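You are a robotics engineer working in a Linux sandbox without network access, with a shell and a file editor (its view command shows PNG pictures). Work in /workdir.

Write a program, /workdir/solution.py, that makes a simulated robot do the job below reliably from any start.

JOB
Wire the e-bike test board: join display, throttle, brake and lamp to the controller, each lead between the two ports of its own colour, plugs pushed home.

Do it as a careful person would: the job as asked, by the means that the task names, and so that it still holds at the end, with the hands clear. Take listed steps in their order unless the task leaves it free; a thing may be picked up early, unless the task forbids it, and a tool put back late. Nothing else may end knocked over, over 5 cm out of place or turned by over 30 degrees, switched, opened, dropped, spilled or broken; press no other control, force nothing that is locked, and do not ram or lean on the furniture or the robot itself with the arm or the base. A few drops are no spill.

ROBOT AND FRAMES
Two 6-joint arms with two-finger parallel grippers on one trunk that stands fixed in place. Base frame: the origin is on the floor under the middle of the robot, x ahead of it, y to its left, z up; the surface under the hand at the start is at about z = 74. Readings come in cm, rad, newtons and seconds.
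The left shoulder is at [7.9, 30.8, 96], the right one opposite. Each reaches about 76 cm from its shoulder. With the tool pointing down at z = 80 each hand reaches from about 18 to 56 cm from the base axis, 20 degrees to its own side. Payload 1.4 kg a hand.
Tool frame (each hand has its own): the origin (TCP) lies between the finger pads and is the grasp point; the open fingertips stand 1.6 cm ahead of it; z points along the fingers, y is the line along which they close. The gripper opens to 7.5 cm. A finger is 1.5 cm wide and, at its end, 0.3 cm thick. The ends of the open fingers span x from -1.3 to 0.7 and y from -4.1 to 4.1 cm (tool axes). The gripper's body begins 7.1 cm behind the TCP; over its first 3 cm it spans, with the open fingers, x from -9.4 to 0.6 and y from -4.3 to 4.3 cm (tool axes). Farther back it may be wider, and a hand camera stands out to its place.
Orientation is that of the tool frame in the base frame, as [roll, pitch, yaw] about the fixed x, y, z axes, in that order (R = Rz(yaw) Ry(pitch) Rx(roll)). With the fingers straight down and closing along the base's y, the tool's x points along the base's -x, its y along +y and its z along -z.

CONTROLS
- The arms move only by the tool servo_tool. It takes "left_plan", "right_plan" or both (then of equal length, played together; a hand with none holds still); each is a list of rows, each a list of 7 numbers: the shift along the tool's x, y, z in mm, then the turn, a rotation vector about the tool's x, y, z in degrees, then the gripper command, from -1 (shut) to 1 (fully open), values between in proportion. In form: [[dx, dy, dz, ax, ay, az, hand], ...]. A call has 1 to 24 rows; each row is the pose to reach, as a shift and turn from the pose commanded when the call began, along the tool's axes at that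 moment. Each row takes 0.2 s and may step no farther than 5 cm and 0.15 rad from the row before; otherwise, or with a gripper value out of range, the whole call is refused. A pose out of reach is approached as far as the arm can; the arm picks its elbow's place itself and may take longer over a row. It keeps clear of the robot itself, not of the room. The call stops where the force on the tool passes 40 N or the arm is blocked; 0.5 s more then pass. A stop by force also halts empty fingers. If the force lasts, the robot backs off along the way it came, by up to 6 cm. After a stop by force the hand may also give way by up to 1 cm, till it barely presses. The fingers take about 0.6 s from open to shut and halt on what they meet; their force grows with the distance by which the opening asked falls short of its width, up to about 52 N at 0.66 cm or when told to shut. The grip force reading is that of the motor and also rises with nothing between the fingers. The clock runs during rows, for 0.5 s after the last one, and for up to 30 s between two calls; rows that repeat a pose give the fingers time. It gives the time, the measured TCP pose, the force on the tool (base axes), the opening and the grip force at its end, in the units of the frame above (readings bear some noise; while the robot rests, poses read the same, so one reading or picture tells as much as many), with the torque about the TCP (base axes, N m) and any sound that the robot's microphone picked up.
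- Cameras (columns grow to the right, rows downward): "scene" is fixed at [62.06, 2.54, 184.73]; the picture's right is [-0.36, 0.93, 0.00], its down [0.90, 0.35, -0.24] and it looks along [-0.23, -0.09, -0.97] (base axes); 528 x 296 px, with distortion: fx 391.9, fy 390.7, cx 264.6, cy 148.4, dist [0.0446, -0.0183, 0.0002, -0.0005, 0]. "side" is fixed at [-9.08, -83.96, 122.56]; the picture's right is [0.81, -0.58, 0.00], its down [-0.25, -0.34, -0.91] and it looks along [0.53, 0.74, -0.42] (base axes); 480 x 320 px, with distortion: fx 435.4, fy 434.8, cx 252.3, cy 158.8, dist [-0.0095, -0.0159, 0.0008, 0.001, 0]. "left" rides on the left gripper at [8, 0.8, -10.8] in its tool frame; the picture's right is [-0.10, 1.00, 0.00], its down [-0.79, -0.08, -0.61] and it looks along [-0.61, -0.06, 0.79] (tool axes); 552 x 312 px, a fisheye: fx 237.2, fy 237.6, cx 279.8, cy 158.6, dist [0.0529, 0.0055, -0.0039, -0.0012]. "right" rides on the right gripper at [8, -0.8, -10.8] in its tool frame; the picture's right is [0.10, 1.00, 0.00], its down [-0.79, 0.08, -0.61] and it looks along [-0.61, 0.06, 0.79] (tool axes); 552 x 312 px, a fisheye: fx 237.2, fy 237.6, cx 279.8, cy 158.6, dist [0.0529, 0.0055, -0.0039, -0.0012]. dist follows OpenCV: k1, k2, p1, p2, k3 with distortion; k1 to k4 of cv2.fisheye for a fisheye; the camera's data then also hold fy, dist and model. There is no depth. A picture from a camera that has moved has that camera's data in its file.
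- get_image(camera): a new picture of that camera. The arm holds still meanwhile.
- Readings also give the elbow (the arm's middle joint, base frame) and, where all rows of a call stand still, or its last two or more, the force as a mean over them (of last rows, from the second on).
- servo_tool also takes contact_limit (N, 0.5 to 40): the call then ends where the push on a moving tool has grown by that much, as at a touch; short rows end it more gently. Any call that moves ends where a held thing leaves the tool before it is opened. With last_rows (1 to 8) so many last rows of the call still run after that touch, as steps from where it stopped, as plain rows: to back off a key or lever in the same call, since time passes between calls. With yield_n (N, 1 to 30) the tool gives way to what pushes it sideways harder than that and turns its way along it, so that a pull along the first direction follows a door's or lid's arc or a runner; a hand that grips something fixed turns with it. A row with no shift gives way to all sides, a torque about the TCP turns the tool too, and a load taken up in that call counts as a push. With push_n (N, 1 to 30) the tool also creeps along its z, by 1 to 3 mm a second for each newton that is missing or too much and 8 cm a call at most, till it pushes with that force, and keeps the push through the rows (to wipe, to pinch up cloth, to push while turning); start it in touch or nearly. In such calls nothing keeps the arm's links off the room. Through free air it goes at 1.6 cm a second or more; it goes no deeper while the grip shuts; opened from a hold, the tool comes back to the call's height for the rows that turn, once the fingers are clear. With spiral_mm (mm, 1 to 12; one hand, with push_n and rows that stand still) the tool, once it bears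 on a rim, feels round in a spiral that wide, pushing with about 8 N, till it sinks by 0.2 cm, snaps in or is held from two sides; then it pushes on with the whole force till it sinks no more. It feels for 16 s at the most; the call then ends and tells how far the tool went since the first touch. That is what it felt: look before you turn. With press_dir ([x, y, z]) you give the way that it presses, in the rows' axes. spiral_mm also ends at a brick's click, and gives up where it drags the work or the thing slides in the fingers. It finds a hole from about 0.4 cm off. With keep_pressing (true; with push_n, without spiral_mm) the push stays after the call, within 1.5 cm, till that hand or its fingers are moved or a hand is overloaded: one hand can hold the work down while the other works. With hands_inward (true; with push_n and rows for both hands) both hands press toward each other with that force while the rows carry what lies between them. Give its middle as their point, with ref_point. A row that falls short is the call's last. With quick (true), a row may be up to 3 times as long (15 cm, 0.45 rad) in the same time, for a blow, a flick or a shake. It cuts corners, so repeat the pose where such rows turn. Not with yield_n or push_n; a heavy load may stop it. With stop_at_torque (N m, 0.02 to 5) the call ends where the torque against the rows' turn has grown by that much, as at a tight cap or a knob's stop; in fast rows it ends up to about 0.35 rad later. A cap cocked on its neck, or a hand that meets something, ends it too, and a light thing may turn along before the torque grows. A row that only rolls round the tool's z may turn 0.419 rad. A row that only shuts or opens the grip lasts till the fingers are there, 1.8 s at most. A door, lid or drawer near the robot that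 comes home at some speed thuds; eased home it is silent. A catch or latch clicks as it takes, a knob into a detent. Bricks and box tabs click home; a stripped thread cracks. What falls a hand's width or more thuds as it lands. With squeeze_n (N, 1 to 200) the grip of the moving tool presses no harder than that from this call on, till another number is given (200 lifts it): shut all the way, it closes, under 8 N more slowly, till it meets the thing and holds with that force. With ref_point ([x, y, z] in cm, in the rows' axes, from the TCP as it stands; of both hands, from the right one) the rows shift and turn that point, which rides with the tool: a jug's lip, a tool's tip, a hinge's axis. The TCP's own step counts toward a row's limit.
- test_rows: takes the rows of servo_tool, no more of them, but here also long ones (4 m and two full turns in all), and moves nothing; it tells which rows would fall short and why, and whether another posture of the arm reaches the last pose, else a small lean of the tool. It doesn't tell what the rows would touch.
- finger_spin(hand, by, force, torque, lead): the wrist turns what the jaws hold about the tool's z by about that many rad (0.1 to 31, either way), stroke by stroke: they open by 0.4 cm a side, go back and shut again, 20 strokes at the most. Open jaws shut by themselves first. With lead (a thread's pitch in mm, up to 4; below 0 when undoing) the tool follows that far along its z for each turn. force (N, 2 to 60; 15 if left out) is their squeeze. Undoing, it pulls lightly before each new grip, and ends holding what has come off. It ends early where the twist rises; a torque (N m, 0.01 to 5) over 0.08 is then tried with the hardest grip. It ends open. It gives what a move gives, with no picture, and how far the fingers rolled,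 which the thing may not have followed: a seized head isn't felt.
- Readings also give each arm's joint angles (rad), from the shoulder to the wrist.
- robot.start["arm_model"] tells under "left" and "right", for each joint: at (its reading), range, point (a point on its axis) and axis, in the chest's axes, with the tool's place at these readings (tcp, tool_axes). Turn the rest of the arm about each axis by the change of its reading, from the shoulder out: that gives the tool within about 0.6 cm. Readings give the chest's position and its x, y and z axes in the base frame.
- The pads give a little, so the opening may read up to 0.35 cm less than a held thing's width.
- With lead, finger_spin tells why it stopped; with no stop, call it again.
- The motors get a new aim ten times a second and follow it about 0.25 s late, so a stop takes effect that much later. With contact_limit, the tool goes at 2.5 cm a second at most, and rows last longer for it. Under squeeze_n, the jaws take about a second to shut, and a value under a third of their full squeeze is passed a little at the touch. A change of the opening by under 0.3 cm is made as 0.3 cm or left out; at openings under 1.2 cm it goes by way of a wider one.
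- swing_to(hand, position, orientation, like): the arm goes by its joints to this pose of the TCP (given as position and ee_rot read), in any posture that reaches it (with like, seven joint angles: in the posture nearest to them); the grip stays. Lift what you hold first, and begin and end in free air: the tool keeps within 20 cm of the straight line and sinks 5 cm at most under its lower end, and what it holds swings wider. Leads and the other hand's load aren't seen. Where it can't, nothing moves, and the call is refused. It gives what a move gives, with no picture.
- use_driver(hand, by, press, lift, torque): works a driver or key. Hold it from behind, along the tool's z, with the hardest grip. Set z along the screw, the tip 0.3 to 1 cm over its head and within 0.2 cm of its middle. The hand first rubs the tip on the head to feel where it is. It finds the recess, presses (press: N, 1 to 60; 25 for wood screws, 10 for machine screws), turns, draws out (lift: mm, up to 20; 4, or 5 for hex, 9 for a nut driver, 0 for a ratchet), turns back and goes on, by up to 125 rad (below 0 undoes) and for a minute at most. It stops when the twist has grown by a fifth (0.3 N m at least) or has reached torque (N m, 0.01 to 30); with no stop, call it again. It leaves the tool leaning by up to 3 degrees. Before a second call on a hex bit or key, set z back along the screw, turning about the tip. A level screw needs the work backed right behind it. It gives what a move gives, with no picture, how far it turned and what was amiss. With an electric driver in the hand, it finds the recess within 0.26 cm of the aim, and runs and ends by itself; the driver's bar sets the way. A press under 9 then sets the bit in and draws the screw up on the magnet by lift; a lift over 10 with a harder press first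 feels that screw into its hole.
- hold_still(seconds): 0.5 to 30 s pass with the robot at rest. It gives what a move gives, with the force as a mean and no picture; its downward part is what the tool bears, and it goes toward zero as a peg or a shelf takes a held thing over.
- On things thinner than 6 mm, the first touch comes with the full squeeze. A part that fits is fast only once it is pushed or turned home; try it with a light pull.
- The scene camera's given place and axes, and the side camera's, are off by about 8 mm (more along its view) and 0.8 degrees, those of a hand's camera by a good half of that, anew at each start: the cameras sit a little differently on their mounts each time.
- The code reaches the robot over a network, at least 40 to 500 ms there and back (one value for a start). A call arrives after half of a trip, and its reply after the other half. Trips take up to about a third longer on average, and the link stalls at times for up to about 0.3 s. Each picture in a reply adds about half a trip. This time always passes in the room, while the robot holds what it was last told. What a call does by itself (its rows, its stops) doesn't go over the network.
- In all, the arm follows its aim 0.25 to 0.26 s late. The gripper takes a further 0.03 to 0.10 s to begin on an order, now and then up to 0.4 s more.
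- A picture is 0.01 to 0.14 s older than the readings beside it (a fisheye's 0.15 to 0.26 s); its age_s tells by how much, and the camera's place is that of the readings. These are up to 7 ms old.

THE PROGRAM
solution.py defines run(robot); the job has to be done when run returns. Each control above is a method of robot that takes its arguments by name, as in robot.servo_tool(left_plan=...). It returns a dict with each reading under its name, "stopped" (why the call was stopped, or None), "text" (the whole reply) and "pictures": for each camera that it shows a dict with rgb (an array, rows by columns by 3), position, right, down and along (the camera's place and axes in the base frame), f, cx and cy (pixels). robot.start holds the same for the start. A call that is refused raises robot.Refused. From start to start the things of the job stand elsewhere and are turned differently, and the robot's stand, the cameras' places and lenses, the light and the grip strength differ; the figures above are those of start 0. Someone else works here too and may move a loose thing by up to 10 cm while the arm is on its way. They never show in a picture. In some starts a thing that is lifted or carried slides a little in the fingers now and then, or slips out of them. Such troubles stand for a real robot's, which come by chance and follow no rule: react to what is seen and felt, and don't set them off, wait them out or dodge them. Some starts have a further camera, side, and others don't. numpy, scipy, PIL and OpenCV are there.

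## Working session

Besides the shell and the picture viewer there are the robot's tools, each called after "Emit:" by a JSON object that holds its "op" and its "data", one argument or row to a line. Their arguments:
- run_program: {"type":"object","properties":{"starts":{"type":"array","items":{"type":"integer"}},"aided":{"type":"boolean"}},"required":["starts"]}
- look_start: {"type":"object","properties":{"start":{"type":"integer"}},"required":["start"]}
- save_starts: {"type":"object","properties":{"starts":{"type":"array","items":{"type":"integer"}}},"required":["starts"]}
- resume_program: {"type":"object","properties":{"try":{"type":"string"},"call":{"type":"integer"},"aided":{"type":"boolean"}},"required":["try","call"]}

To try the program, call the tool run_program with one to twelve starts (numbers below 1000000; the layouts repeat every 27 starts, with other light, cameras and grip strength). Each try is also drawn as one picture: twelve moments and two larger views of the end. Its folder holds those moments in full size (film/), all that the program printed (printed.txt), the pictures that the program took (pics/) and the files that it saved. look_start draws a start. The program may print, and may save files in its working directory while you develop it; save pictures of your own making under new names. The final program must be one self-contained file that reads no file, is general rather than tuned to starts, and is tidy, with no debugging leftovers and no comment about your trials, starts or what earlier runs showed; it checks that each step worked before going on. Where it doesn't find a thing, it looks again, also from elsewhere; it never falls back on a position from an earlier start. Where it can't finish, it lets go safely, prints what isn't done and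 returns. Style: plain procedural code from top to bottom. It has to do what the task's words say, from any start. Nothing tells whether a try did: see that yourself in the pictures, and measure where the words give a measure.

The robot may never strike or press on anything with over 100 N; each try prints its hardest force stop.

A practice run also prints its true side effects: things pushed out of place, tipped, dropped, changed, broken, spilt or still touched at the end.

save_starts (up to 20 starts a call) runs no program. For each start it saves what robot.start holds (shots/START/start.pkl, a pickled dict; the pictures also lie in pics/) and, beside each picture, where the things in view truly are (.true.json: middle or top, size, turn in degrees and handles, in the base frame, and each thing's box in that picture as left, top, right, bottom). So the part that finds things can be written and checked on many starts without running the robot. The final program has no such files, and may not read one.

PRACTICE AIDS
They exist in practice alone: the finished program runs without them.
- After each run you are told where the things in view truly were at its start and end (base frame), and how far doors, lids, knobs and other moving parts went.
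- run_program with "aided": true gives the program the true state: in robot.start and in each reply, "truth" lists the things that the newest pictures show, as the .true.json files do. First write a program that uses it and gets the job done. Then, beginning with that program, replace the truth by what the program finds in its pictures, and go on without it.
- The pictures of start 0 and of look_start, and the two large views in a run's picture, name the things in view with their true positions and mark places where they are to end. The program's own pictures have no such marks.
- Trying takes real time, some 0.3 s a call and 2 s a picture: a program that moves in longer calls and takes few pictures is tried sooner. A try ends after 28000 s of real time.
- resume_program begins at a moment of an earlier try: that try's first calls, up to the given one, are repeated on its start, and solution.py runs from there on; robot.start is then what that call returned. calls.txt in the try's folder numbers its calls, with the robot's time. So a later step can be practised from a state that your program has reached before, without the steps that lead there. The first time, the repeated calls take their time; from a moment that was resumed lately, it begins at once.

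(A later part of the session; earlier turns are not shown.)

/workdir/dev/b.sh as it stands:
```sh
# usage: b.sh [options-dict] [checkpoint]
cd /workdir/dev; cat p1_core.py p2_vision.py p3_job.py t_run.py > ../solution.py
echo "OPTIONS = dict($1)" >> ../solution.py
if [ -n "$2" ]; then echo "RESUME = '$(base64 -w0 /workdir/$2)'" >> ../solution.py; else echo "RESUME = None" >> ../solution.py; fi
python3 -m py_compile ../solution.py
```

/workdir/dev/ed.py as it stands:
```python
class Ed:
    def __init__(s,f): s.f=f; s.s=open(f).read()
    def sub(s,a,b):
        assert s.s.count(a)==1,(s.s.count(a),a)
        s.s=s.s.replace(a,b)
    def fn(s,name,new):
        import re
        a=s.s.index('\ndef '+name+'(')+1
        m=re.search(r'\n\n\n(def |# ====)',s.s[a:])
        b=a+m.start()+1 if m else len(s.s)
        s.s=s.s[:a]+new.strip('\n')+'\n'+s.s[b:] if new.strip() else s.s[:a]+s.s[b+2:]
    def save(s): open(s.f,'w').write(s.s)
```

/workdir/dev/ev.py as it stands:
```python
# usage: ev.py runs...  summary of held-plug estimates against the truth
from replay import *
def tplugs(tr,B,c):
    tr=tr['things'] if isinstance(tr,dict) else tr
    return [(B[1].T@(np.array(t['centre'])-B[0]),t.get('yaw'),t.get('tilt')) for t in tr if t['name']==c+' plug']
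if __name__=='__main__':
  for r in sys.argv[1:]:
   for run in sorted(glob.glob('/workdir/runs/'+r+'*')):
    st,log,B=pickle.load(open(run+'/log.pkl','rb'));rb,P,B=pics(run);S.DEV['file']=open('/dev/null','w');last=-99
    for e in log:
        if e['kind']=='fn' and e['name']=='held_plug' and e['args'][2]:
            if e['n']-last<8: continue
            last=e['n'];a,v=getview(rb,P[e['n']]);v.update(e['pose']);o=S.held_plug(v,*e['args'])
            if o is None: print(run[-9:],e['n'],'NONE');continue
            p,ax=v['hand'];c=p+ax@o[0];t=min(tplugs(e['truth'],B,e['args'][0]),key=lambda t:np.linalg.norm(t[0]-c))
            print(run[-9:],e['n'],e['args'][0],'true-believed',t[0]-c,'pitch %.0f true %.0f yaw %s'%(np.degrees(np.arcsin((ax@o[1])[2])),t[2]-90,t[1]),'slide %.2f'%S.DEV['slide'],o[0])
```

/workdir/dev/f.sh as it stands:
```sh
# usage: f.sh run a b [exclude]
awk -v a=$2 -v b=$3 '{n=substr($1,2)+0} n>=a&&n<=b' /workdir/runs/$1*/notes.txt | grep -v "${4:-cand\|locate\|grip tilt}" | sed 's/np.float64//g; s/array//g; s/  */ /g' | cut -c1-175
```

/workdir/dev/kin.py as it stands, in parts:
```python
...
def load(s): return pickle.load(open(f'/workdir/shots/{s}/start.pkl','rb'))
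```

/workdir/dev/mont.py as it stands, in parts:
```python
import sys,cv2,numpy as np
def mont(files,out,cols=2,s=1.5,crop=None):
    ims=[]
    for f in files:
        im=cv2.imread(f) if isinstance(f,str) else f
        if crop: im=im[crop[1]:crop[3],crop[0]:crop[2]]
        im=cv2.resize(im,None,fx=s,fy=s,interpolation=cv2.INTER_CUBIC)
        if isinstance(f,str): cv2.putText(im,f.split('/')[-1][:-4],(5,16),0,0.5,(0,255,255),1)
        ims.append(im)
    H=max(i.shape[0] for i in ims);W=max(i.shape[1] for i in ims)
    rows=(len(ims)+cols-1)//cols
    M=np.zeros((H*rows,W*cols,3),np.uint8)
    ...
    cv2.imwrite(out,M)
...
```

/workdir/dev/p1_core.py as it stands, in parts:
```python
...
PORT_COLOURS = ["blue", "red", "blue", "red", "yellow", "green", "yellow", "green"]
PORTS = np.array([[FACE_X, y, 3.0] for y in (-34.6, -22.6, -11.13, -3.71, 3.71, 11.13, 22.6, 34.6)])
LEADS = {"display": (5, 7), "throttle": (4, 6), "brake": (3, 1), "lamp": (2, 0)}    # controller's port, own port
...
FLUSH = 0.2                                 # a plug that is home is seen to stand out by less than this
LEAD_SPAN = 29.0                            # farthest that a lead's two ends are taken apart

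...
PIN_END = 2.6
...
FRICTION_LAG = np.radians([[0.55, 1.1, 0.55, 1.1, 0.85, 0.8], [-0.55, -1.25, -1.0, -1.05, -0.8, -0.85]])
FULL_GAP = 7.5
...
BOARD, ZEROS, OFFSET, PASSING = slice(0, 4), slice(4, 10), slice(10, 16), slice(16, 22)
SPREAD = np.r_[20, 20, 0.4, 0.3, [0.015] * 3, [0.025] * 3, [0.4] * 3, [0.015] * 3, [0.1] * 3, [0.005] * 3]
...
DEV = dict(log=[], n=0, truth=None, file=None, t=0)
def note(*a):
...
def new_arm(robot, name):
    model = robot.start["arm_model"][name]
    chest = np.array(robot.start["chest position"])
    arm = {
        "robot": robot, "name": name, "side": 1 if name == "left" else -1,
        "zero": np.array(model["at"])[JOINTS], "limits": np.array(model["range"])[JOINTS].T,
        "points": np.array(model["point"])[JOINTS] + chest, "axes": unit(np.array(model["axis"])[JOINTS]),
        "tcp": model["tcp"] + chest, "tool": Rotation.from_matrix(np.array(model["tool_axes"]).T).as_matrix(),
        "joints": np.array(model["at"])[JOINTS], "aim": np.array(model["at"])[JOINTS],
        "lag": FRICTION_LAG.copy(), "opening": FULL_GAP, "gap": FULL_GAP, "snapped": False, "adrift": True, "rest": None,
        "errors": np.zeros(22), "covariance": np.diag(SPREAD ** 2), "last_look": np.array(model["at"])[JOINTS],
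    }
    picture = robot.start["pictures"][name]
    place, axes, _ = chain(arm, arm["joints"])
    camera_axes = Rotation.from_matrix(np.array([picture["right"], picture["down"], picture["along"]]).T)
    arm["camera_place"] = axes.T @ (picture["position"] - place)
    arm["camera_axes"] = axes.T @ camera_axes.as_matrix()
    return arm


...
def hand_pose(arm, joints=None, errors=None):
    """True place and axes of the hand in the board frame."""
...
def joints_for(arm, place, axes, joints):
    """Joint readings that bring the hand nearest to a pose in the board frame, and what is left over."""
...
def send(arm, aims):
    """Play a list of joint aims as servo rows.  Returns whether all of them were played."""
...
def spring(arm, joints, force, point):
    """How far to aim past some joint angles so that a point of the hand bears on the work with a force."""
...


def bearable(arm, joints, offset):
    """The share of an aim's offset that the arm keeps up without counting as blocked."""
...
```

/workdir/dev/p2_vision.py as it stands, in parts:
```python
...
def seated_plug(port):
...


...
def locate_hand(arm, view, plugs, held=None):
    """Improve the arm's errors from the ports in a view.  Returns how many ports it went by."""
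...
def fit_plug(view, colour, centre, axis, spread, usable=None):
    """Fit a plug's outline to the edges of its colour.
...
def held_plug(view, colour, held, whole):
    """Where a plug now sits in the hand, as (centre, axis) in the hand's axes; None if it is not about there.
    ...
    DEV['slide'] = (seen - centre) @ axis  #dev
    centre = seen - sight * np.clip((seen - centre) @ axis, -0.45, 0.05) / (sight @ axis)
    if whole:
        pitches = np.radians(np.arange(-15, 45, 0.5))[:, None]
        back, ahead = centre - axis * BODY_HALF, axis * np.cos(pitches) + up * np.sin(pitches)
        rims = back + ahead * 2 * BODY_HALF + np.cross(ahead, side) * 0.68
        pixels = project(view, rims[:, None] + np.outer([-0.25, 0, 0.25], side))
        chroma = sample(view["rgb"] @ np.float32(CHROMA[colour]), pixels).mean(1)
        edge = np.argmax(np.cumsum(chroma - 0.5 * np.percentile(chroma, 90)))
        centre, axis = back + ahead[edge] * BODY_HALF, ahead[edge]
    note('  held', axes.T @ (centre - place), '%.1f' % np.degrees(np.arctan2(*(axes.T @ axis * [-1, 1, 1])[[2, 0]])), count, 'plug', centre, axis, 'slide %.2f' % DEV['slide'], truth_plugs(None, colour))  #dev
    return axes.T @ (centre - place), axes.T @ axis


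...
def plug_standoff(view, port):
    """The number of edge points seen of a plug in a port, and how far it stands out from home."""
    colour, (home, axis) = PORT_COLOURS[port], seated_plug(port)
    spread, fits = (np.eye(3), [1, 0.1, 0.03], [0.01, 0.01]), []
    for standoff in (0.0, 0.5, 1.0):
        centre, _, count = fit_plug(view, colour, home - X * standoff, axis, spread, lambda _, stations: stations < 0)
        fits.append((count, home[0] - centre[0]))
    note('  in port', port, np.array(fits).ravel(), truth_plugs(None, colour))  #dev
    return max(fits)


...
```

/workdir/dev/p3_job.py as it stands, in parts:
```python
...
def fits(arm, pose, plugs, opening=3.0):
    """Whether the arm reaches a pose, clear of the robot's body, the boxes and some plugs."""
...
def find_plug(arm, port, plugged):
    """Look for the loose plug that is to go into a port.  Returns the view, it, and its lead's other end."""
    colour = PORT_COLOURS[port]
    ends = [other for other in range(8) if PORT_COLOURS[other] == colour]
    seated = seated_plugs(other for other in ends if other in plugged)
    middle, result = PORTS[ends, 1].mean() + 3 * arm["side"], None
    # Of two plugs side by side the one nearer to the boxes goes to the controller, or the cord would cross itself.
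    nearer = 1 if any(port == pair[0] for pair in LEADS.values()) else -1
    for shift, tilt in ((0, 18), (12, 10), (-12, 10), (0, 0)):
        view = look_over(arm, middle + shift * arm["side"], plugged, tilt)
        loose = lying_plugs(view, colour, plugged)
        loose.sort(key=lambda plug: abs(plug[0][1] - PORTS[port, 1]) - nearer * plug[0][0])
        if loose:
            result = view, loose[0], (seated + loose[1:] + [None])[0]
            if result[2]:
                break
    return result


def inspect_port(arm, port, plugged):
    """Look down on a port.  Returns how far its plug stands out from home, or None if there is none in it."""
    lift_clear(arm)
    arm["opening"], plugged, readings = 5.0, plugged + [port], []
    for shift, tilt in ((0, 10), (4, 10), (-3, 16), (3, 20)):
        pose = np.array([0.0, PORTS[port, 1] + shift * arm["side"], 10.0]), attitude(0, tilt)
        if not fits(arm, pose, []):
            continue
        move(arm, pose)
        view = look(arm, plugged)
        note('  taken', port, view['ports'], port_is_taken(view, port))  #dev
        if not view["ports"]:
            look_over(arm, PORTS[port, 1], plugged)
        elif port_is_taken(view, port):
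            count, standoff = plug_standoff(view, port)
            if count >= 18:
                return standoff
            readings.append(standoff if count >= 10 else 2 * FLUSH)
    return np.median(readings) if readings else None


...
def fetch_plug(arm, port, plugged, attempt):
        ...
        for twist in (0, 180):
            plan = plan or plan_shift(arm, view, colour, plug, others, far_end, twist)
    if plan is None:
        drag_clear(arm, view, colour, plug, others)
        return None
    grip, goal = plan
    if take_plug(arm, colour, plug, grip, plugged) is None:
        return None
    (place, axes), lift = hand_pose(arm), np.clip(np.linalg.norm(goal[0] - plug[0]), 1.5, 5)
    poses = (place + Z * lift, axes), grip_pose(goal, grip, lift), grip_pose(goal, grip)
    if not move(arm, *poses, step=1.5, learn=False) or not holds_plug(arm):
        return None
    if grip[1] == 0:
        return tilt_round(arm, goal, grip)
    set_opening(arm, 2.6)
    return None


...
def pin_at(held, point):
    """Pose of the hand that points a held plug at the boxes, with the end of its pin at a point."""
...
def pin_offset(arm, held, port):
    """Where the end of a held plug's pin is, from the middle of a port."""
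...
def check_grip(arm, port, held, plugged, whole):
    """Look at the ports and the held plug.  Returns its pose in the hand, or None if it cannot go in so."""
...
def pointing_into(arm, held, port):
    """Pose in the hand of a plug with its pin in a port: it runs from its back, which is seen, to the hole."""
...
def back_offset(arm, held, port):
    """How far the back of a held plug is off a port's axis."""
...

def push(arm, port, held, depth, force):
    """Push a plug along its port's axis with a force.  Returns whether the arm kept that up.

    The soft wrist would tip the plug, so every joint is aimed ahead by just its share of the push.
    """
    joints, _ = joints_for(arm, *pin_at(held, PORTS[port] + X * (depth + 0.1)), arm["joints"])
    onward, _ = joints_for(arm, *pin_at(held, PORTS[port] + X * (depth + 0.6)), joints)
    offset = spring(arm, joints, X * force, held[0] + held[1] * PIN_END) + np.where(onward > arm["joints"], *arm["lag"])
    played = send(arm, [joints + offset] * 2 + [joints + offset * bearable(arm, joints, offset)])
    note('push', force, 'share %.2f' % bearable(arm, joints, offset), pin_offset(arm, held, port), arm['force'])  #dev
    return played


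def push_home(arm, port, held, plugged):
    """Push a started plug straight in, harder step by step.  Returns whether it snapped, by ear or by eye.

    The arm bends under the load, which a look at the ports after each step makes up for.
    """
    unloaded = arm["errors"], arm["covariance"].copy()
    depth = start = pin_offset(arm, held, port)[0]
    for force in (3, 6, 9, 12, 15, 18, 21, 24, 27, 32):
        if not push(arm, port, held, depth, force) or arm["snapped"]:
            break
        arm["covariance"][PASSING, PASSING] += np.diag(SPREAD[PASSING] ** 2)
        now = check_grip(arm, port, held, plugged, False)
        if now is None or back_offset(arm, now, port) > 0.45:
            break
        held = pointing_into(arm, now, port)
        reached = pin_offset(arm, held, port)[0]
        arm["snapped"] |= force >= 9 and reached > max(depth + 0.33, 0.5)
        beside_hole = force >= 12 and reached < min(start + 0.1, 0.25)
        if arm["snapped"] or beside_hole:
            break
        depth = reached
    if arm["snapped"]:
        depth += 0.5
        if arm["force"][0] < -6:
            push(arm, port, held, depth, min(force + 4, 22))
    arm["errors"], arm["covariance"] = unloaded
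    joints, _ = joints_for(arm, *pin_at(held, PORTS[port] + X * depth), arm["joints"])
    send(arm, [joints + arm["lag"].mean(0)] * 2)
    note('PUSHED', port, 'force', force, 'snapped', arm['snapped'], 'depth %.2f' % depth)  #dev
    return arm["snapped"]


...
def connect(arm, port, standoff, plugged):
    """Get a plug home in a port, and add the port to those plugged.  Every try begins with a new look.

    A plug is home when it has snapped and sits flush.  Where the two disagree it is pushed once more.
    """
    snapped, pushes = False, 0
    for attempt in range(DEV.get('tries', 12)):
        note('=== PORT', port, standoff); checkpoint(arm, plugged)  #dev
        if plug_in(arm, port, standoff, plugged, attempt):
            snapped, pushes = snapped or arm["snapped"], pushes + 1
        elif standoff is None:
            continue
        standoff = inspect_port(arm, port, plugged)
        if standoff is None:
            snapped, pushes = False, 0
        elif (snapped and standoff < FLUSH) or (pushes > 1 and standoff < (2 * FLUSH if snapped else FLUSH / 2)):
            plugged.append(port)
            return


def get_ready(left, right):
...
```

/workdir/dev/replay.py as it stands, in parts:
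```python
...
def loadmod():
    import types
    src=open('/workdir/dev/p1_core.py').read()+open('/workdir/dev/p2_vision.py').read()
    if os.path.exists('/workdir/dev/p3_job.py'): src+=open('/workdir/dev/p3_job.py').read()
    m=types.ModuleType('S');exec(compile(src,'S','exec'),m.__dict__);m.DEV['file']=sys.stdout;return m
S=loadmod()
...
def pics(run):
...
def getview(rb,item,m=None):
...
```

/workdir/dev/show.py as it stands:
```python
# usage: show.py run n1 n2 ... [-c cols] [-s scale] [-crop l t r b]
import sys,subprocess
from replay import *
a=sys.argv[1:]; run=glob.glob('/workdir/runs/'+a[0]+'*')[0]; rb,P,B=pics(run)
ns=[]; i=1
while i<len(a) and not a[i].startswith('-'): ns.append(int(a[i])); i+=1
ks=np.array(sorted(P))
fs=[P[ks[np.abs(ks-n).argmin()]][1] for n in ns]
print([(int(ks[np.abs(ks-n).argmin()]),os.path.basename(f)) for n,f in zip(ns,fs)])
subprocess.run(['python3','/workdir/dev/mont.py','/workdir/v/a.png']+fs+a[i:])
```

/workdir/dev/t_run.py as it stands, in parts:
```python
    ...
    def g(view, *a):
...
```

View /workdir/v/a.png

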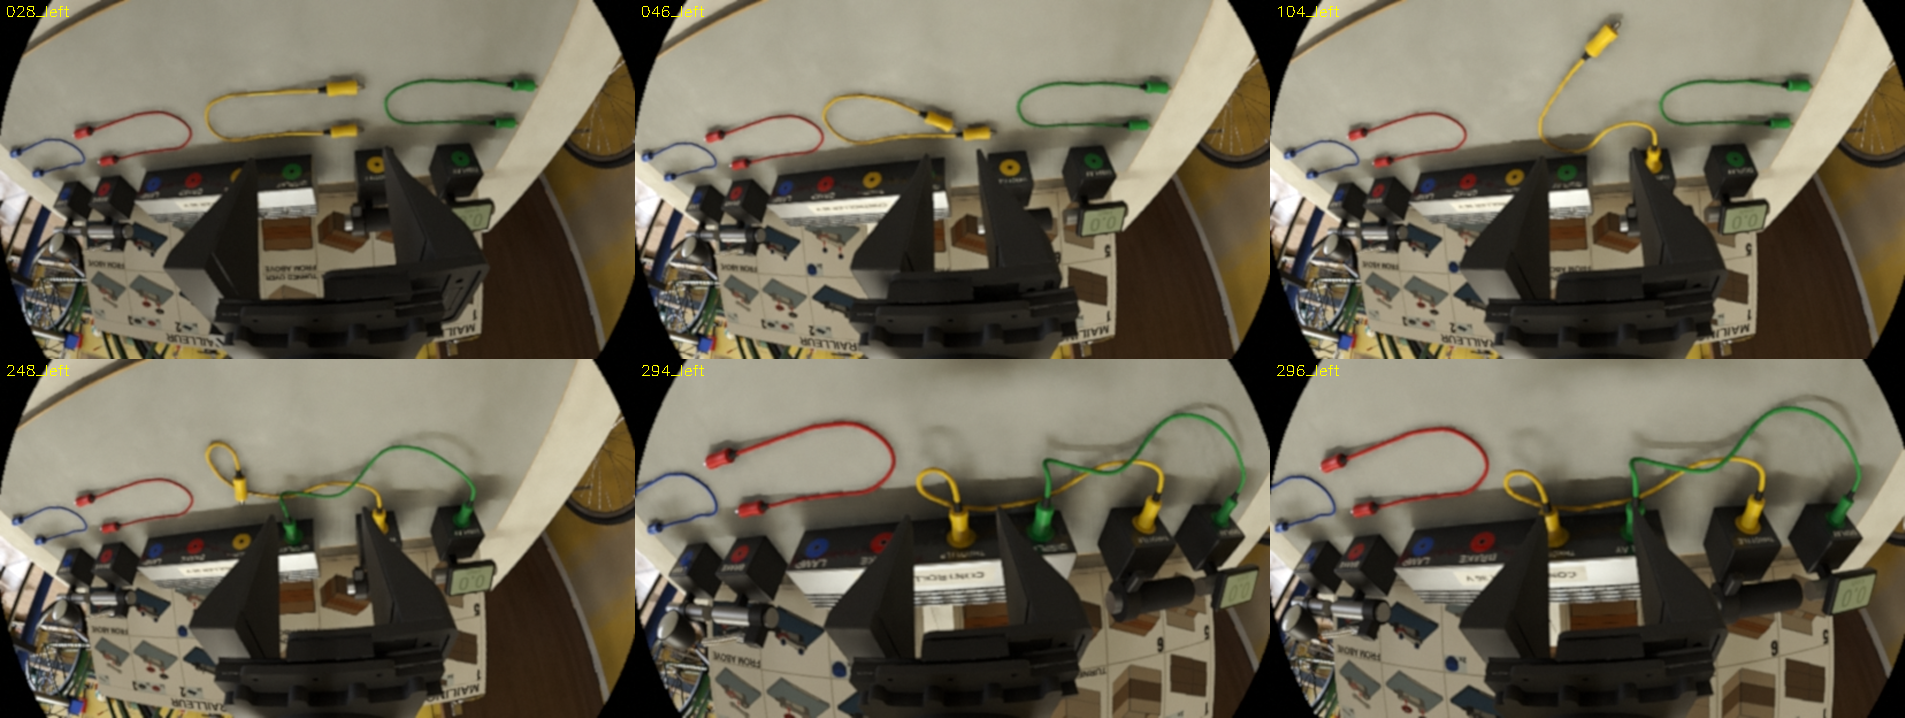

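```bash
cd /workdir/dev; sh f.sh 028_start6 183 208 "cand\|grip tilt\|  fit\|locate" | sed 's/TRUE\(.*\)\[[^]]* 22\.[^]]*\][^ ]*/T\1/' | cut -c1-140 | head -24; cat > so.py <<'EOF'
from replay import *
import re
S.DEV['file']=open('/dev/null','w')
rows=[]
for run in sorted(glob.glob('/workdir/runs/02[678]*')):
    rb,P,B=pics(run)
    for l in open(run+'/notes.txt'):
        m=re.match(r'\[(\d+) \d+\]   in port (\d)',l)
        if not m: continue
        n,port=int(m[1]),int(m[2])
        T=[np.array([float(x) for x in t.split()]) for t in re.findall(r'\[([^]]*)\]-?\d',l.split('TRUE')[1])]
        t=min(T,key=lambda x:np.linalg.norm(x-S.PORTS[port]))
        a,v=getview(rb,P[n]); S.locate_hand(a,v,[S.seated_plug(p) for p in range(8)])
        rows.append((run[-11:],n,port,t,{k:v[k] for k in v}))
def so(view,port,sh,lean,lim=0):
    colour,(home,axis)=S.PORT_COLOURS[port],S.seated_plug(port); fits=[]
    for s in (0,.5,1):
        c,ax,count=S.fit_plug(view,colour,home-S.X*s,axis,(np.eye(3),sh,lean),lambda _,st:st<lim)
        fits.append((count,home[0]-c[0]))
    return max(fits)
for name,args in dict(now=([1,.1,.03],[.01,.01]),yaw=([1,.2,.03],[.08,.01]),yaw2=([1,.2,.03],[.08,.01],0.8),yp=([1,.2,.06],[.08,.03])).items():
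    R=np.array([so(r[4],r[2],*args) for r in rows]); tx=np.array([r[3][0] for r in rows]); home=tx>6.7
    odd=np.array([r[0].endswith('28_start5') and r[2]==4 for r in rows]); g=home&~odd
    print(name,'home n',g.sum(),'count pct',np.percentile(R[g,0],[2,10,50]),'val pct',np.percentile(R[g,1],[0,5,50,95,100]),'| skewed',np.percentile(R[odd,0],[10,50,90]),np.percentile(R[odd,1],[10,50,90]),'| out',R[~home].round(2).tolist(),tx[~home])
EOF
python3 so.py
```

```text
[183 292] held [-0.44 -0.06 1.1 ] 39.8 41 plug [1.91 6.3 7.86] [ 1. -0. 0.07] slide -0.58 T [2. 6.26 7.7 ]-89.0/91 
[187 302] holder [-10. -18.29 0. ] 20 share 1.00 [-0.94 -0.15 -0.58] [ 8.6 0.7 20.6]
[188 302] held [-0.43 -0.07 1.11] 39.8 46 plug [1.95 6.27 7.89] [ 1. -0. 0.07] slide -0.43 T [2. 6.26 7.7 ]-89.0/91 
[190 306] held [-0.36 -0.07 1.04] 39.8 42 plug [4.62 3.63 3.13] [ 1. -0. -0.] slide -0.54 T [4.76 3.61 3. ]-90.0/86 
[191 308] pin [-0.67 -0.06 0.22]
[192 309] pin [-0.73 0.07 -0.07]
[193 309] held [-0.36 -0.06 1.03] 39.8 45 plug [5.24 3.78 2.96] [ 1. -0. -0.] slide -0.46 T [5.36 3.71 2.8 ]-89.0/86 
[194 311] pin [-0.21 0.04 0.11] [-0.4 0.2 0.4]
[195 313] pin [-0.06 0.06 -0.02] [-1.5 0.2 0.5]
[196 314] pin [-0.04 -0.04 -0.23] [-1.5 0.6 0.9]
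[197 314] held [-0.32 -0.06 0.96] 39.8 44 plug [5.75 3.58 2.77] [ 1. -0.01 -0.01] slide -0.52 T [5.95 3.5 2.6 ]-90.0/86 
[198 316] push 3 share 1.00 [-0.11 -0.03 -0.26] [-6. -1. 2.3]
[199 316] held [-0.32 -0.06 0.96] 39.8 44 plug [5.75 3.58 2.75] [ 1. -0.01 -0.01] slide -0.42 T [5.95 3.5 2.6 ]-90.0/86 
[200 318] push 6 share 1.00 [-0.15 0.07 0. ] [-12.9 2.4 0.8]
[201 318] held [-0.37 -0.02 0.9 ] 36.0 43 plug [5.78 3.69 2.98] [ 1. 0. -0.] slide -0.43 T [5.96 3.6 2.7 ]-92.0/82 
[202 320] push 9 share 1.00 [-0.07 0.11 0.04] [-15.8 4. 0.9]
[203 320] held [-0.37 -0.01 0.9 ] 35.7 44 plug [5.78 3.72 2.99] [ 1. -0.01 0. ] slide -0.40 T [5.96 3.6 2.7 ]-92.0/82 
[204 321] push 12 share 1.00 [-0.06 0.03 0.06] [-18.8 3.9 1.4]
[205 321] held [-0.37 -0.01 0.9 ] 35.7 43 plug [5.79 3.72 3. ] [ 1. -0. 0.] slide -0.40 T [5.96 3.6 2.7 ]-92.0/82 
[206 323] PUSHED 4 force 12 snapped False depth -0.17
[207 325] PULLED [-1.73 -0. -0.67] [-1.9 0.9 -1.5]
[208 325] release [ 7.2 0.8 20.3]
now home n 220 count pct [13. 16. 30.] val pct [-0.12 -0.07 -0.    0.13  0.21] | skewed [ 7.3 11.  14. ] [0.14 0.38 0.67] | out [[32.0, 0.32], [25.0, 0.24], [21.0, 0.07]] [6.43 6.59 6.66]
yaw home n 220 count pct [15. 18. 30.] val pct [-0.12 -0.07 -0.    0.13  0.21] | skewed [10.  13.  14.7] [0.17 0.47 0.68] | out [[30.0, 0.32], [29.0, 0.24], [27.0, 0.08]] [6.43 6.59 6.66]
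yaw2 home n 220 count pct [18. 20. 35.] val pct [-0.12 -0.05  0.01  0.15  3.45] | skewed [11.  15.  18.4] [0.12 0.42 1.  ] | out [[40.0, 0.34], [32.0, 0.25], [25.0, 0.08]] [6.43 6.59 6.66]
yp home n 220 count pct [16. 19. 30.] val pct [-0.1  -0.04  0.03  0.19  0.25] | skewed [ 8.  13.  14.7] [0.2  0.49 1.03] | out [[31.0, 0.34], [30.0, 0.29], [27.0, 0.11]] [6.43 6.59 6.66]
```

```bash
cd /workdir/dev; python3 show.py 028_start6 183 188 214 219 -c 4 -s 3 -crop 200 70 350 210; sh f.sh 028_start6 209 222 "cand\|grip tilt\|  fit\|locate\|pin" | sed 's/TRUE\(.*\)\[[^]]* 22\.[^]]*\][^ ]*/T\1/' | cut -c1-140
```

```text
[(183, '216_left.png'), (188, '222_left.png'), (213, '249_left.png'), (218, '254_left.png')]
[213 336] held [-0.34 -0.07 1.19] 43.8 31 plug [2. 6.31 6.88] [ 1. 0. -0.08] slide -0.46 T [2. 6.26 6.9 ]-89.0/86 
[217 346] holder [-10. -18.29 0. ] 20 share 1.00 [-0.96 -0.14 -0.65] [ 9.3 1.6 19.8]
[218 346] held [-0.35 -0.07 1.18] 43.8 31 plug [1.99 6.31 6.93] [ 1. 0. -0.08] slide -0.41 T [2. 6.26 6.9 ]-89.0/86 
[220 349] held [-0.31 -0.07 1.13] 43.8 42 plug [4.59 3.68 2.95] [ 1. -0. -0.] slide -0.51 T [4.66 3.62 2.9 ]-89.0/90 usage: mont.py [-h] [-c C] [-s S] [--crop CROP CROP CROP CROP]
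               out files [files ...]
mont.py: error: argument -c: invalid int value: 'rop'
```

View /workdir/v/a.png

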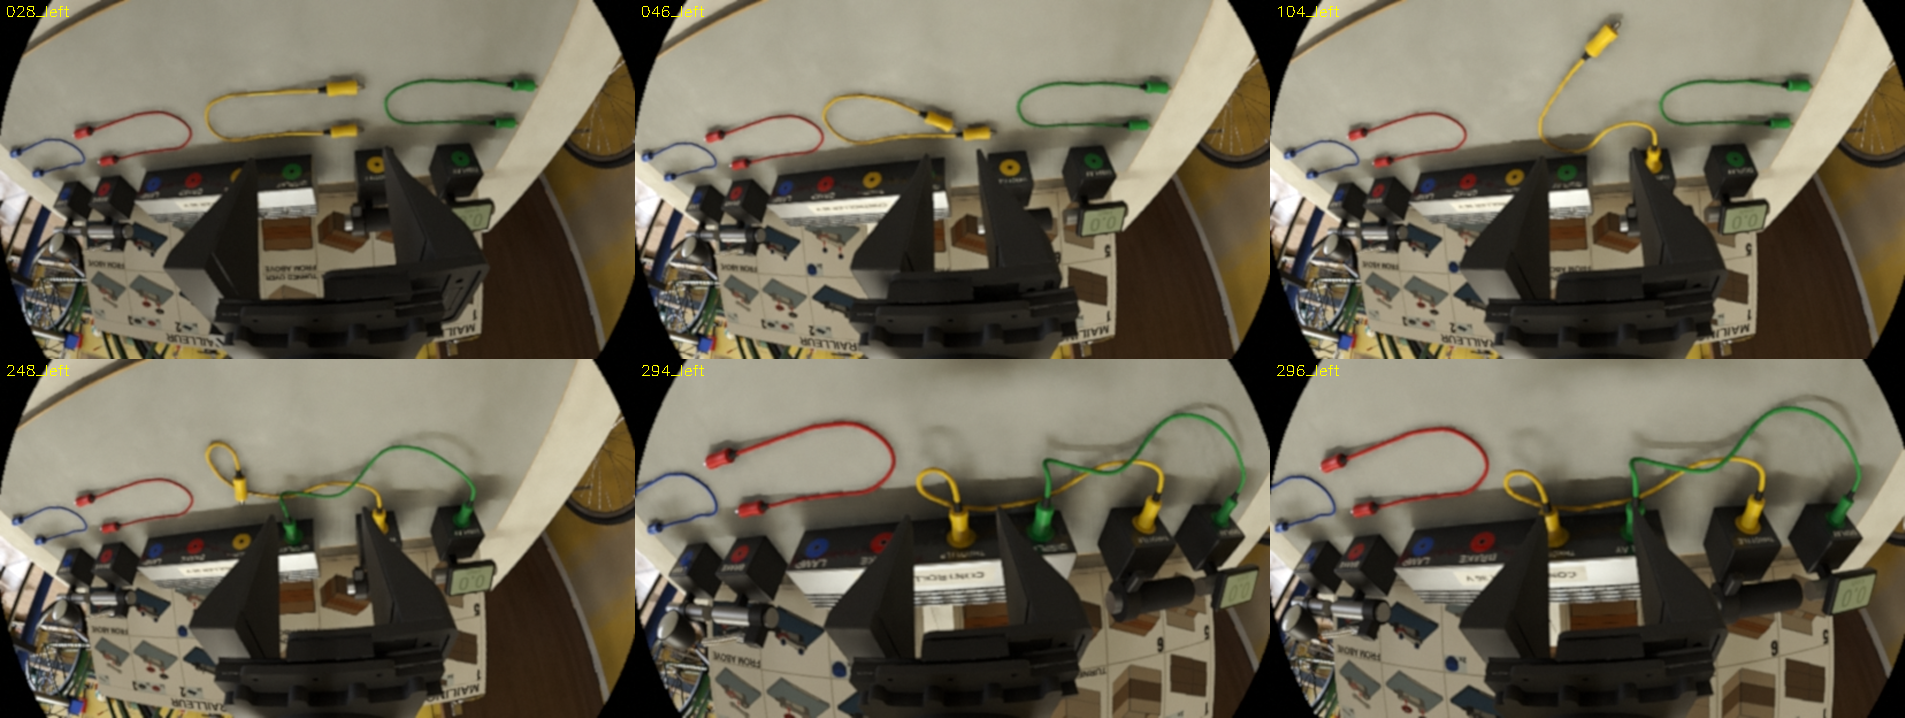

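```bash
cd /workdir/dev; python3 show.py 028_start6 183 213 -c 2 -s 3 --crop 200 70 350 210; python3 ev.py 028 | awk '{print $1,$2,$3,$0}' | sed 's/^\([^ ]* [^ ]* [^ ]*\) .*believed/\1/; s/yaw.*//' | awk '{n=split($0,a,"pitch "); split(a[2],b," "); d=b[1]-b[3]; if (d>=2||d<=-2) print}'
```

```text
[(183, '216_left.png'), (213, '249_left.png')]
8_start18 193 yellow [ 0.06 -0.12 -0.23] pitch 4 true 0 
28_start5 43 yellow [ 0.27 -0.12 -0.09] pitch 2 true 0 
28_start6 183 yellow [ 0.09 -0.04 -0.16] pitch 4 true 1 
```

View /workdir/v/a.png

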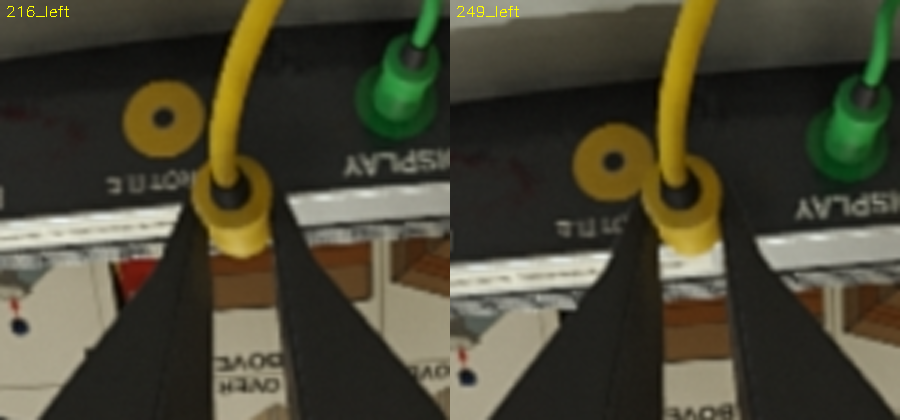

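```bash
cd /workdir/dev; cat > _t.py <<'EOF'
from replay import *
S.DEV['file']=open('/dev/null','w'); np.set_printoptions(precision=0,suppress=True,linewidth=220)
for run,n in (('028_start6',183),('028_start18',193),('028_start6',213)):
    rb,P,B=pics('/workdir/runs/'+run); a,v=getview(rb,P[n])
    st,log,_=pickle.load(open('/workdir/runs/'+run+'/log.pkl','rb'))
    e=[e for e in log if e['kind']=='fn' and e['n']==n and e['name']=='held_plug'][0]; v.update(e['pose'])
    old=S.sample
    def sp(im,px):
        o=old(im,px)
        if px.shape==(120,3,2):
            print(' chroma',o.mean(1)[20:64:2]); print(' hue   ',cv2.cvtColor(np.float32([[old(v['rgb'][...,k],px).mean(1) for k in range(3)]]).transpose(0,2,1),cv2.COLOR_RGB2HSV)[0,20:64:2,0], 'px/deg %.2f'%np.linalg.norm(px[40,1]-px[42,1]))
        return o
    S.sample=sp; out=S.held_plug(v,*e['args']); S.sample=old
    print(run,n,e['args'][1][1]*100,out[1]*100)
EOF
python3 _t.py
```

```text
 chroma [96. 94. 91. 85. 78. 69. 61. 54. 49. 47. 45. 43. 41. 38. 37. 37. 37. 38. 38. 38. 39. 39.]
 hue    [46. 46. 46. 45. 42. 39. 35. 30. 27. 25. 25. 25. 26. 27. 28. 29. 29. 29. 30. 30. 30. 30.] px/deg 0.74
028_start6 183 [-73.   0.  69.] [-77.   0.  64.]
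 chroma [102.  98.  92.  84.  75.  68.  62.  57.  51.  48.  45.  42.  39.  37.  35.  35.  34.  35.  35.  35.  34.  34.]
 hue    [46. 47. 46. 45. 43. 40. 36. 32. 28. 26. 25. 25. 26. 27. 29. 30. 31. 30. 30. 30. 29. 30.] px/deg 0.74
028_start18 193 [-73.  -0.  69.] [-77.  -0.  63.]
 chroma [83. 63. 39. 21.  8.  2. -0. -2. -4. -6. -6. -4.  0.  2.  0. -3. -6. -6. -5. -3.  1.  8.]
 hue    [ 47.  46.  44.  42.  36.  21. 319. 257. 242. 236. 233. 234.  25.  43. 333. 240. 235. 233. 238. 269. 341.  10.] px/deg 0.73
028_start6 213 [-77.   0.  64.] [-72.   0.  69.]
```

```bash
cd /workdir/dev; cat > _a.py <<'EOF'
from ed import Ed
e = Ed('p1_core.py')
e.sub('''"lag": FRICTION_LAG.copy(), "opening": FULL_GAP, "gap": FULL_GAP, "snapped": False, "adrift": True, "rest": None,
''', '''"lag": FRICTION_LAG.copy(), "opening": FULL_GAP, "gap": FULL_GAP,
        "snapped": False, "adrift": True, "rest": None, "laid": np.full(3, np.inf),
''')
e.save()
e = Ed('p2_vision.py')
e.sub('''        edge = np.argmax(np.cumsum(chroma - 0.5 * np.percentile(chroma, 90)))
''', '''        full = np.percentile(chroma, 90)
        edge = np.argmax(np.cumsum(chroma - full / 2))
        background = np.median(chroma[edge:edge + 20])
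        edge = np.argmax(np.cumsum(chroma - (full + background) / 2))
''')
e.sub('''    """The number of edge points seen of a plug in a port, and how far it stands out from home."""''',
      '''    """How far a plug in a port stands out from home; None where it cannot be measured."""''')
e.sub("(np.eye(3), [1, 0.1, 0.03], [0.01, 0.01])", "(np.eye(3), [1, 0.2, 0.03], [0.08, 0.01])")
e.sub('''    return max(fits)
''', '''    count, standoff = max(fits)
    return standoff if count >= 18 else None
''')
e.save()
e = Ed('p3_job.py')
e.sub('''    # Of two plugs side by side the one nearer to the boxes goes to the controller, or the cord would cross itself.
    nearer = 1 if any(port == pair[0] for pair in LEADS.values()) else -1
''', '''    nearer = 1 if any(port == pair[0] for pair in LEADS.values()) else -1
''')
e.sub('''    """Look for the loose plug that is to go into a port.  Returns the view, it, and its lead's other end."""
''', '''    """Look for the loose plug that is to go into a port.  Returns the view, it, and its lead's other end.

    Of two plugs side by side the one nearer to the boxes goes to the controller, or the cord would cross itself.
    A plug that was just laid down for this port comes before any other.
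    """
''')
e.sub('''abs(plug[0][1] - PORTS[port, 1]) - nearer * plug[0][0])
''', '''abs(plug[0][1] - PORTS[port, 1]) - nearer * plug[0][0])
        loose.sort(key=lambda plug: np.linalg.norm(plug[0] - arm["laid"]) > 3.5)
''')
e.sub('''    (place, axes), lift = hand_pose(arm), np.clip(np.linalg.norm(goal[0] - plug[0]), 1.5, 5)
''', '''    arm["laid"] = goal[0]
    (place, axes), lift = hand_pose(arm), np.clip(np.linalg.norm(goal[0] - plug[0]), 1.5, 5)
''')
e.sub('''    """Look down on a port.  Returns how far its plug stands out from home, or None if there is none in it."""
''', '''    """Look down on a port.  Returns how far its plug is seen to stand out from home, or None if it has none."""
''')
e.sub('''plugged, readings = 5.0, plugged + [port], []
''', '''plugged, taken = 5.0, plugged + [port], False
''')
e.sub('''            count, standoff = plug_standoff(view, port)
            if count >= 18:
                return standoff
            readings.append(standoff if count >= 10 else 2 * FLUSH)
    return np.median(readings) if readings else None
''', '''            taken, standoff = True, plug_standoff(view, port)
            if standoff is not None:
                return standoff
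    return 0.0 if taken else None
''')
e.fn('push', '''def push(arm, port, held, depth, force):
    """Push a plug along its port's axis with a force.  Returns whether the arm kept that up.

    The soft wrist would tip the plug, so every joint is aimed ahead by just its share of the push.  What the arm
    cannot keep up is given for a moment only; where even that will stop it, this last push is made the harder.
    """
    joints, _ = joints_for(arm, *pin_at(held, PORTS[port] + X * (depth + 0.1)), arm["joints"])
    onward, _ = joints_for(arm, *pin_at(held, PORTS[port] + X * (depth + 0.6)), joints)
    offset = spring(arm, joints, X * force, held[0] + held[1] * PIN_END) + np.where(onward > arm["joints"], *arm["lag"])
    share = bearable(arm, joints, offset)
    peak = min(force + 6, PUSHES[-1]) / force if share < 0.86 else 1
    played = send(arm, [joints + offset * peak] * 2 + [joints + offset * share])
    note('push', force, 'share %.2f' % share, pin_offset(arm, held, port), arm['force'])  #dev
    return played
''')
e.fn('push_home', '''def push_home(arm, port, held, plugged):
    """Push a started plug straight in, harder step by step.  Returns whether it was heard or seen to snap.

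    The arm bends under the load, which a look at the ports after each step makes up for.
    """
    unloaded, jumped = (arm["errors"], arm["covariance"].copy()), False
    depth = start = pin_offset(arm, held, port)[0]
    for force in PUSHES:
        if not push(arm, port, held, depth, force) or arm["snapped"] or jumped:
            break
        arm["covariance"][PASSING, PASSING] += np.diag(SPREAD[PASSING] ** 2)
        now = check_grip(arm, port, held, plugged, False)
        if now is None or back_offset(arm, now, port) > 0.45 or arm["snapped"]:
            break
        held = pointing_into(arm, now, port)
        before, depth = depth, pin_offset(arm, held, port)[0]
        jumped = force >= 9 and depth > max(before + 0.28, 0.55)
        beside_hole = force >= 12 and depth < min(start + 0.1, 0.25)
        if beside_hole:
            break
    if arm["snapped"]:
        depth += 0.5
        if arm["force"][0] < -6:
            push(arm, port, held, depth, min(force + 4, 21))
    arm["errors"], arm["covariance"] = unloaded
    joints, _ = joints_for(arm, *pin_at(held, PORTS[port] + X * depth), arm["joints"])
    send(arm, [joints + arm["lag"].mean(0)] * 2)
    note('PUSHED', port, 'force', force, 'snapped', arm['snapped'], 'jumped' * int(jumped), 'depth %.2f' % depth)  #dev
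    arm["snapped"] |= jumped
    return arm["snapped"]
''')
e.sub('''        elif (snapped and standoff < FLUSH) or (pushes > 1 and standoff < (2 * FLUSH if snapped else FLUSH / 2)):
''', '''        elif (snapped and standoff < FLUSH) or (pushes > 1 and standoff < (2 * FLUSH if snapped else FLUSH)):
''')
e.sub('''            plugged.append(port)
            return
''', '''            plugged.append(port)
            arm["laid"] = np.full(3, np.inf)
            return
''')
e.save()
e = Ed('p1_core.py')
e.sub('''LEAD_SPAN =''', '''PUSHES = (3, 6, 9, 12, 15, 18, 21, 24, 27, 32)      # N
LEAD_SPAN =''')
e.save()
EOF
python3 _a.py && sh b.sh "tries=6"; cat > pt.py <<'EOF'
from replay import *
S.DEV['file']=open('/dev/null','w'); E=[]
for run in sorted(glob.glob('/workdir/runs/02[678]*')):
    rb,P,(B,RB)=pics(run); st,log,_=pickle.load(open(run+'/log.pkl','rb'))
    for e in log:
        if e['kind']=='fn' and e['name']=='held_plug' and e['args'][2] and e['out'] is not None:
            a,v=getview(rb,P[e['n']]); v.update(e['pose']); out=S.held_plug(v,*e['args'])
            if out is None: continue
            pl,ax=v['hand']; c=pl+ax@out[0]; tr=e['truth']; tr=tr['things'] if isinstance(tr,dict) else tr
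            t=min((t for t in tr if t['name']==e['args'][0]+' plug'),key=lambda t:np.linalg.norm(RB.T@(np.array(t['centre'])-B)-c))
            tp=(t['tilt']-90)*(1 if t['yaw']<0 else -1)
            E.append((np.degrees(np.arcsin((ax@out[1])[2]))-tp,np.degrees(np.arcsin((ax@e['out'][1])[2]))-tp))
E=np.array(E); print(len(E),'new',np.percentile(E[:,0],[0,5,50,95,100]),E[:,0].std(),'old',np.percentile(E[:,1],[0,5,50,95,100]),E[:,1].std())
EOF
python3 pt.py
```

```text
240 new [-2.66 -1.19  0.02  1.39  5.65] 1.0021313206632843 old [-2.16 -0.95  0.06  2.3   8.42] 1.2347347173400827
```

```bash
cd /workdir && ls && cat dev/b.sh && wc -l dev/p1_core.py dev/p2_vision.py dev/p3_job.py solution.py && cat dev/t_run.py
```

```text
__pycache__
dev
pics
runs
shots
solution.py
start0
v
# usage: b.sh [options-dict] [checkpoint]
cd /workdir/dev; cat p1_core.py p2_vision.py p3_job.py t_run.py > ../solution.py
echo "OPTIONS = dict($1)" >> ../solution.py
if [ -n "$2" ]; then echo "RESUME = '$(base64 -w0 /workdir/$2)'" >> ../solution.py; else echo "RESUME = None" >> ../solution.py; fi
python3 -m py_compile ../solution.py
   313 dev/p1_core.py
   492 dev/p2_vision.py
   613 dev/p3_job.py
  1452 solution.py
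  2870 total


def logged(f):
    def g(view, *a):
        out = f(view, *a)
        DEV['log'].append(dict(kind='fn', n=DEV['n'], name=f.__name__, args=a, out=out, pose={k: view[k] for k in ('hand', 'place', 'axes')}, truth=DEV['truth'], r={}))
        return out
    return g
held_plug, lying_plug, lying_plugs, plug_standoff, port_is_taken = map(logged, (held_plug, lying_plug, lying_plugs, plug_standoff, port_is_taken))


def run(robot):
    tr = robot.start.get('truth')
    left, right = [dict(robot=robot, rest=None) if RESUME else new_arm(robot, name) for name in ('left', 'right')]
    left['other'], right['other'] = right, left
    plugged = []
    DEV.update(OPTIONS)
    if RESUME:
        import base64
        arms, plugged, DEV['n'], DEV['B'] = pickle.loads(base64.b64decode(RESUME))
        if DEV['B'] is None: del DEV['B']
        left.update(arms['left']); right.update(arms['right'])
    elif tr:
        tr = tr['things'] if isinstance(tr, dict) else tr
        pl = np.array([t['centre'] for t in tr if 'plug' in t['name']])
        if len(pl) == 8:
            d = pl[pl[:, 1] > pl[:, 1].mean()].mean(0) - pl[pl[:, 1] < pl[:, 1].mean()].mean(0); RB = turn(Z * np.arctan2(-d[0], d[1]))
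            DEV['B'] = (pl.mean(0) * [1, 1, 0] - RB @ [.75, 0, -75.2], RB); note(DEV['B'][0])
    try:
        if RESUME or get_ready(left, right): wire_board(left, right, plugged)
        else: print('no board')
    finally: pickle.dump(({a['name']: {k: v for k, v in a.items() if k not in ('robot', 'other')} for a in (left, right)}, DEV['log'], DEV.get('B')), open('log.pkl', 'wb'))
```

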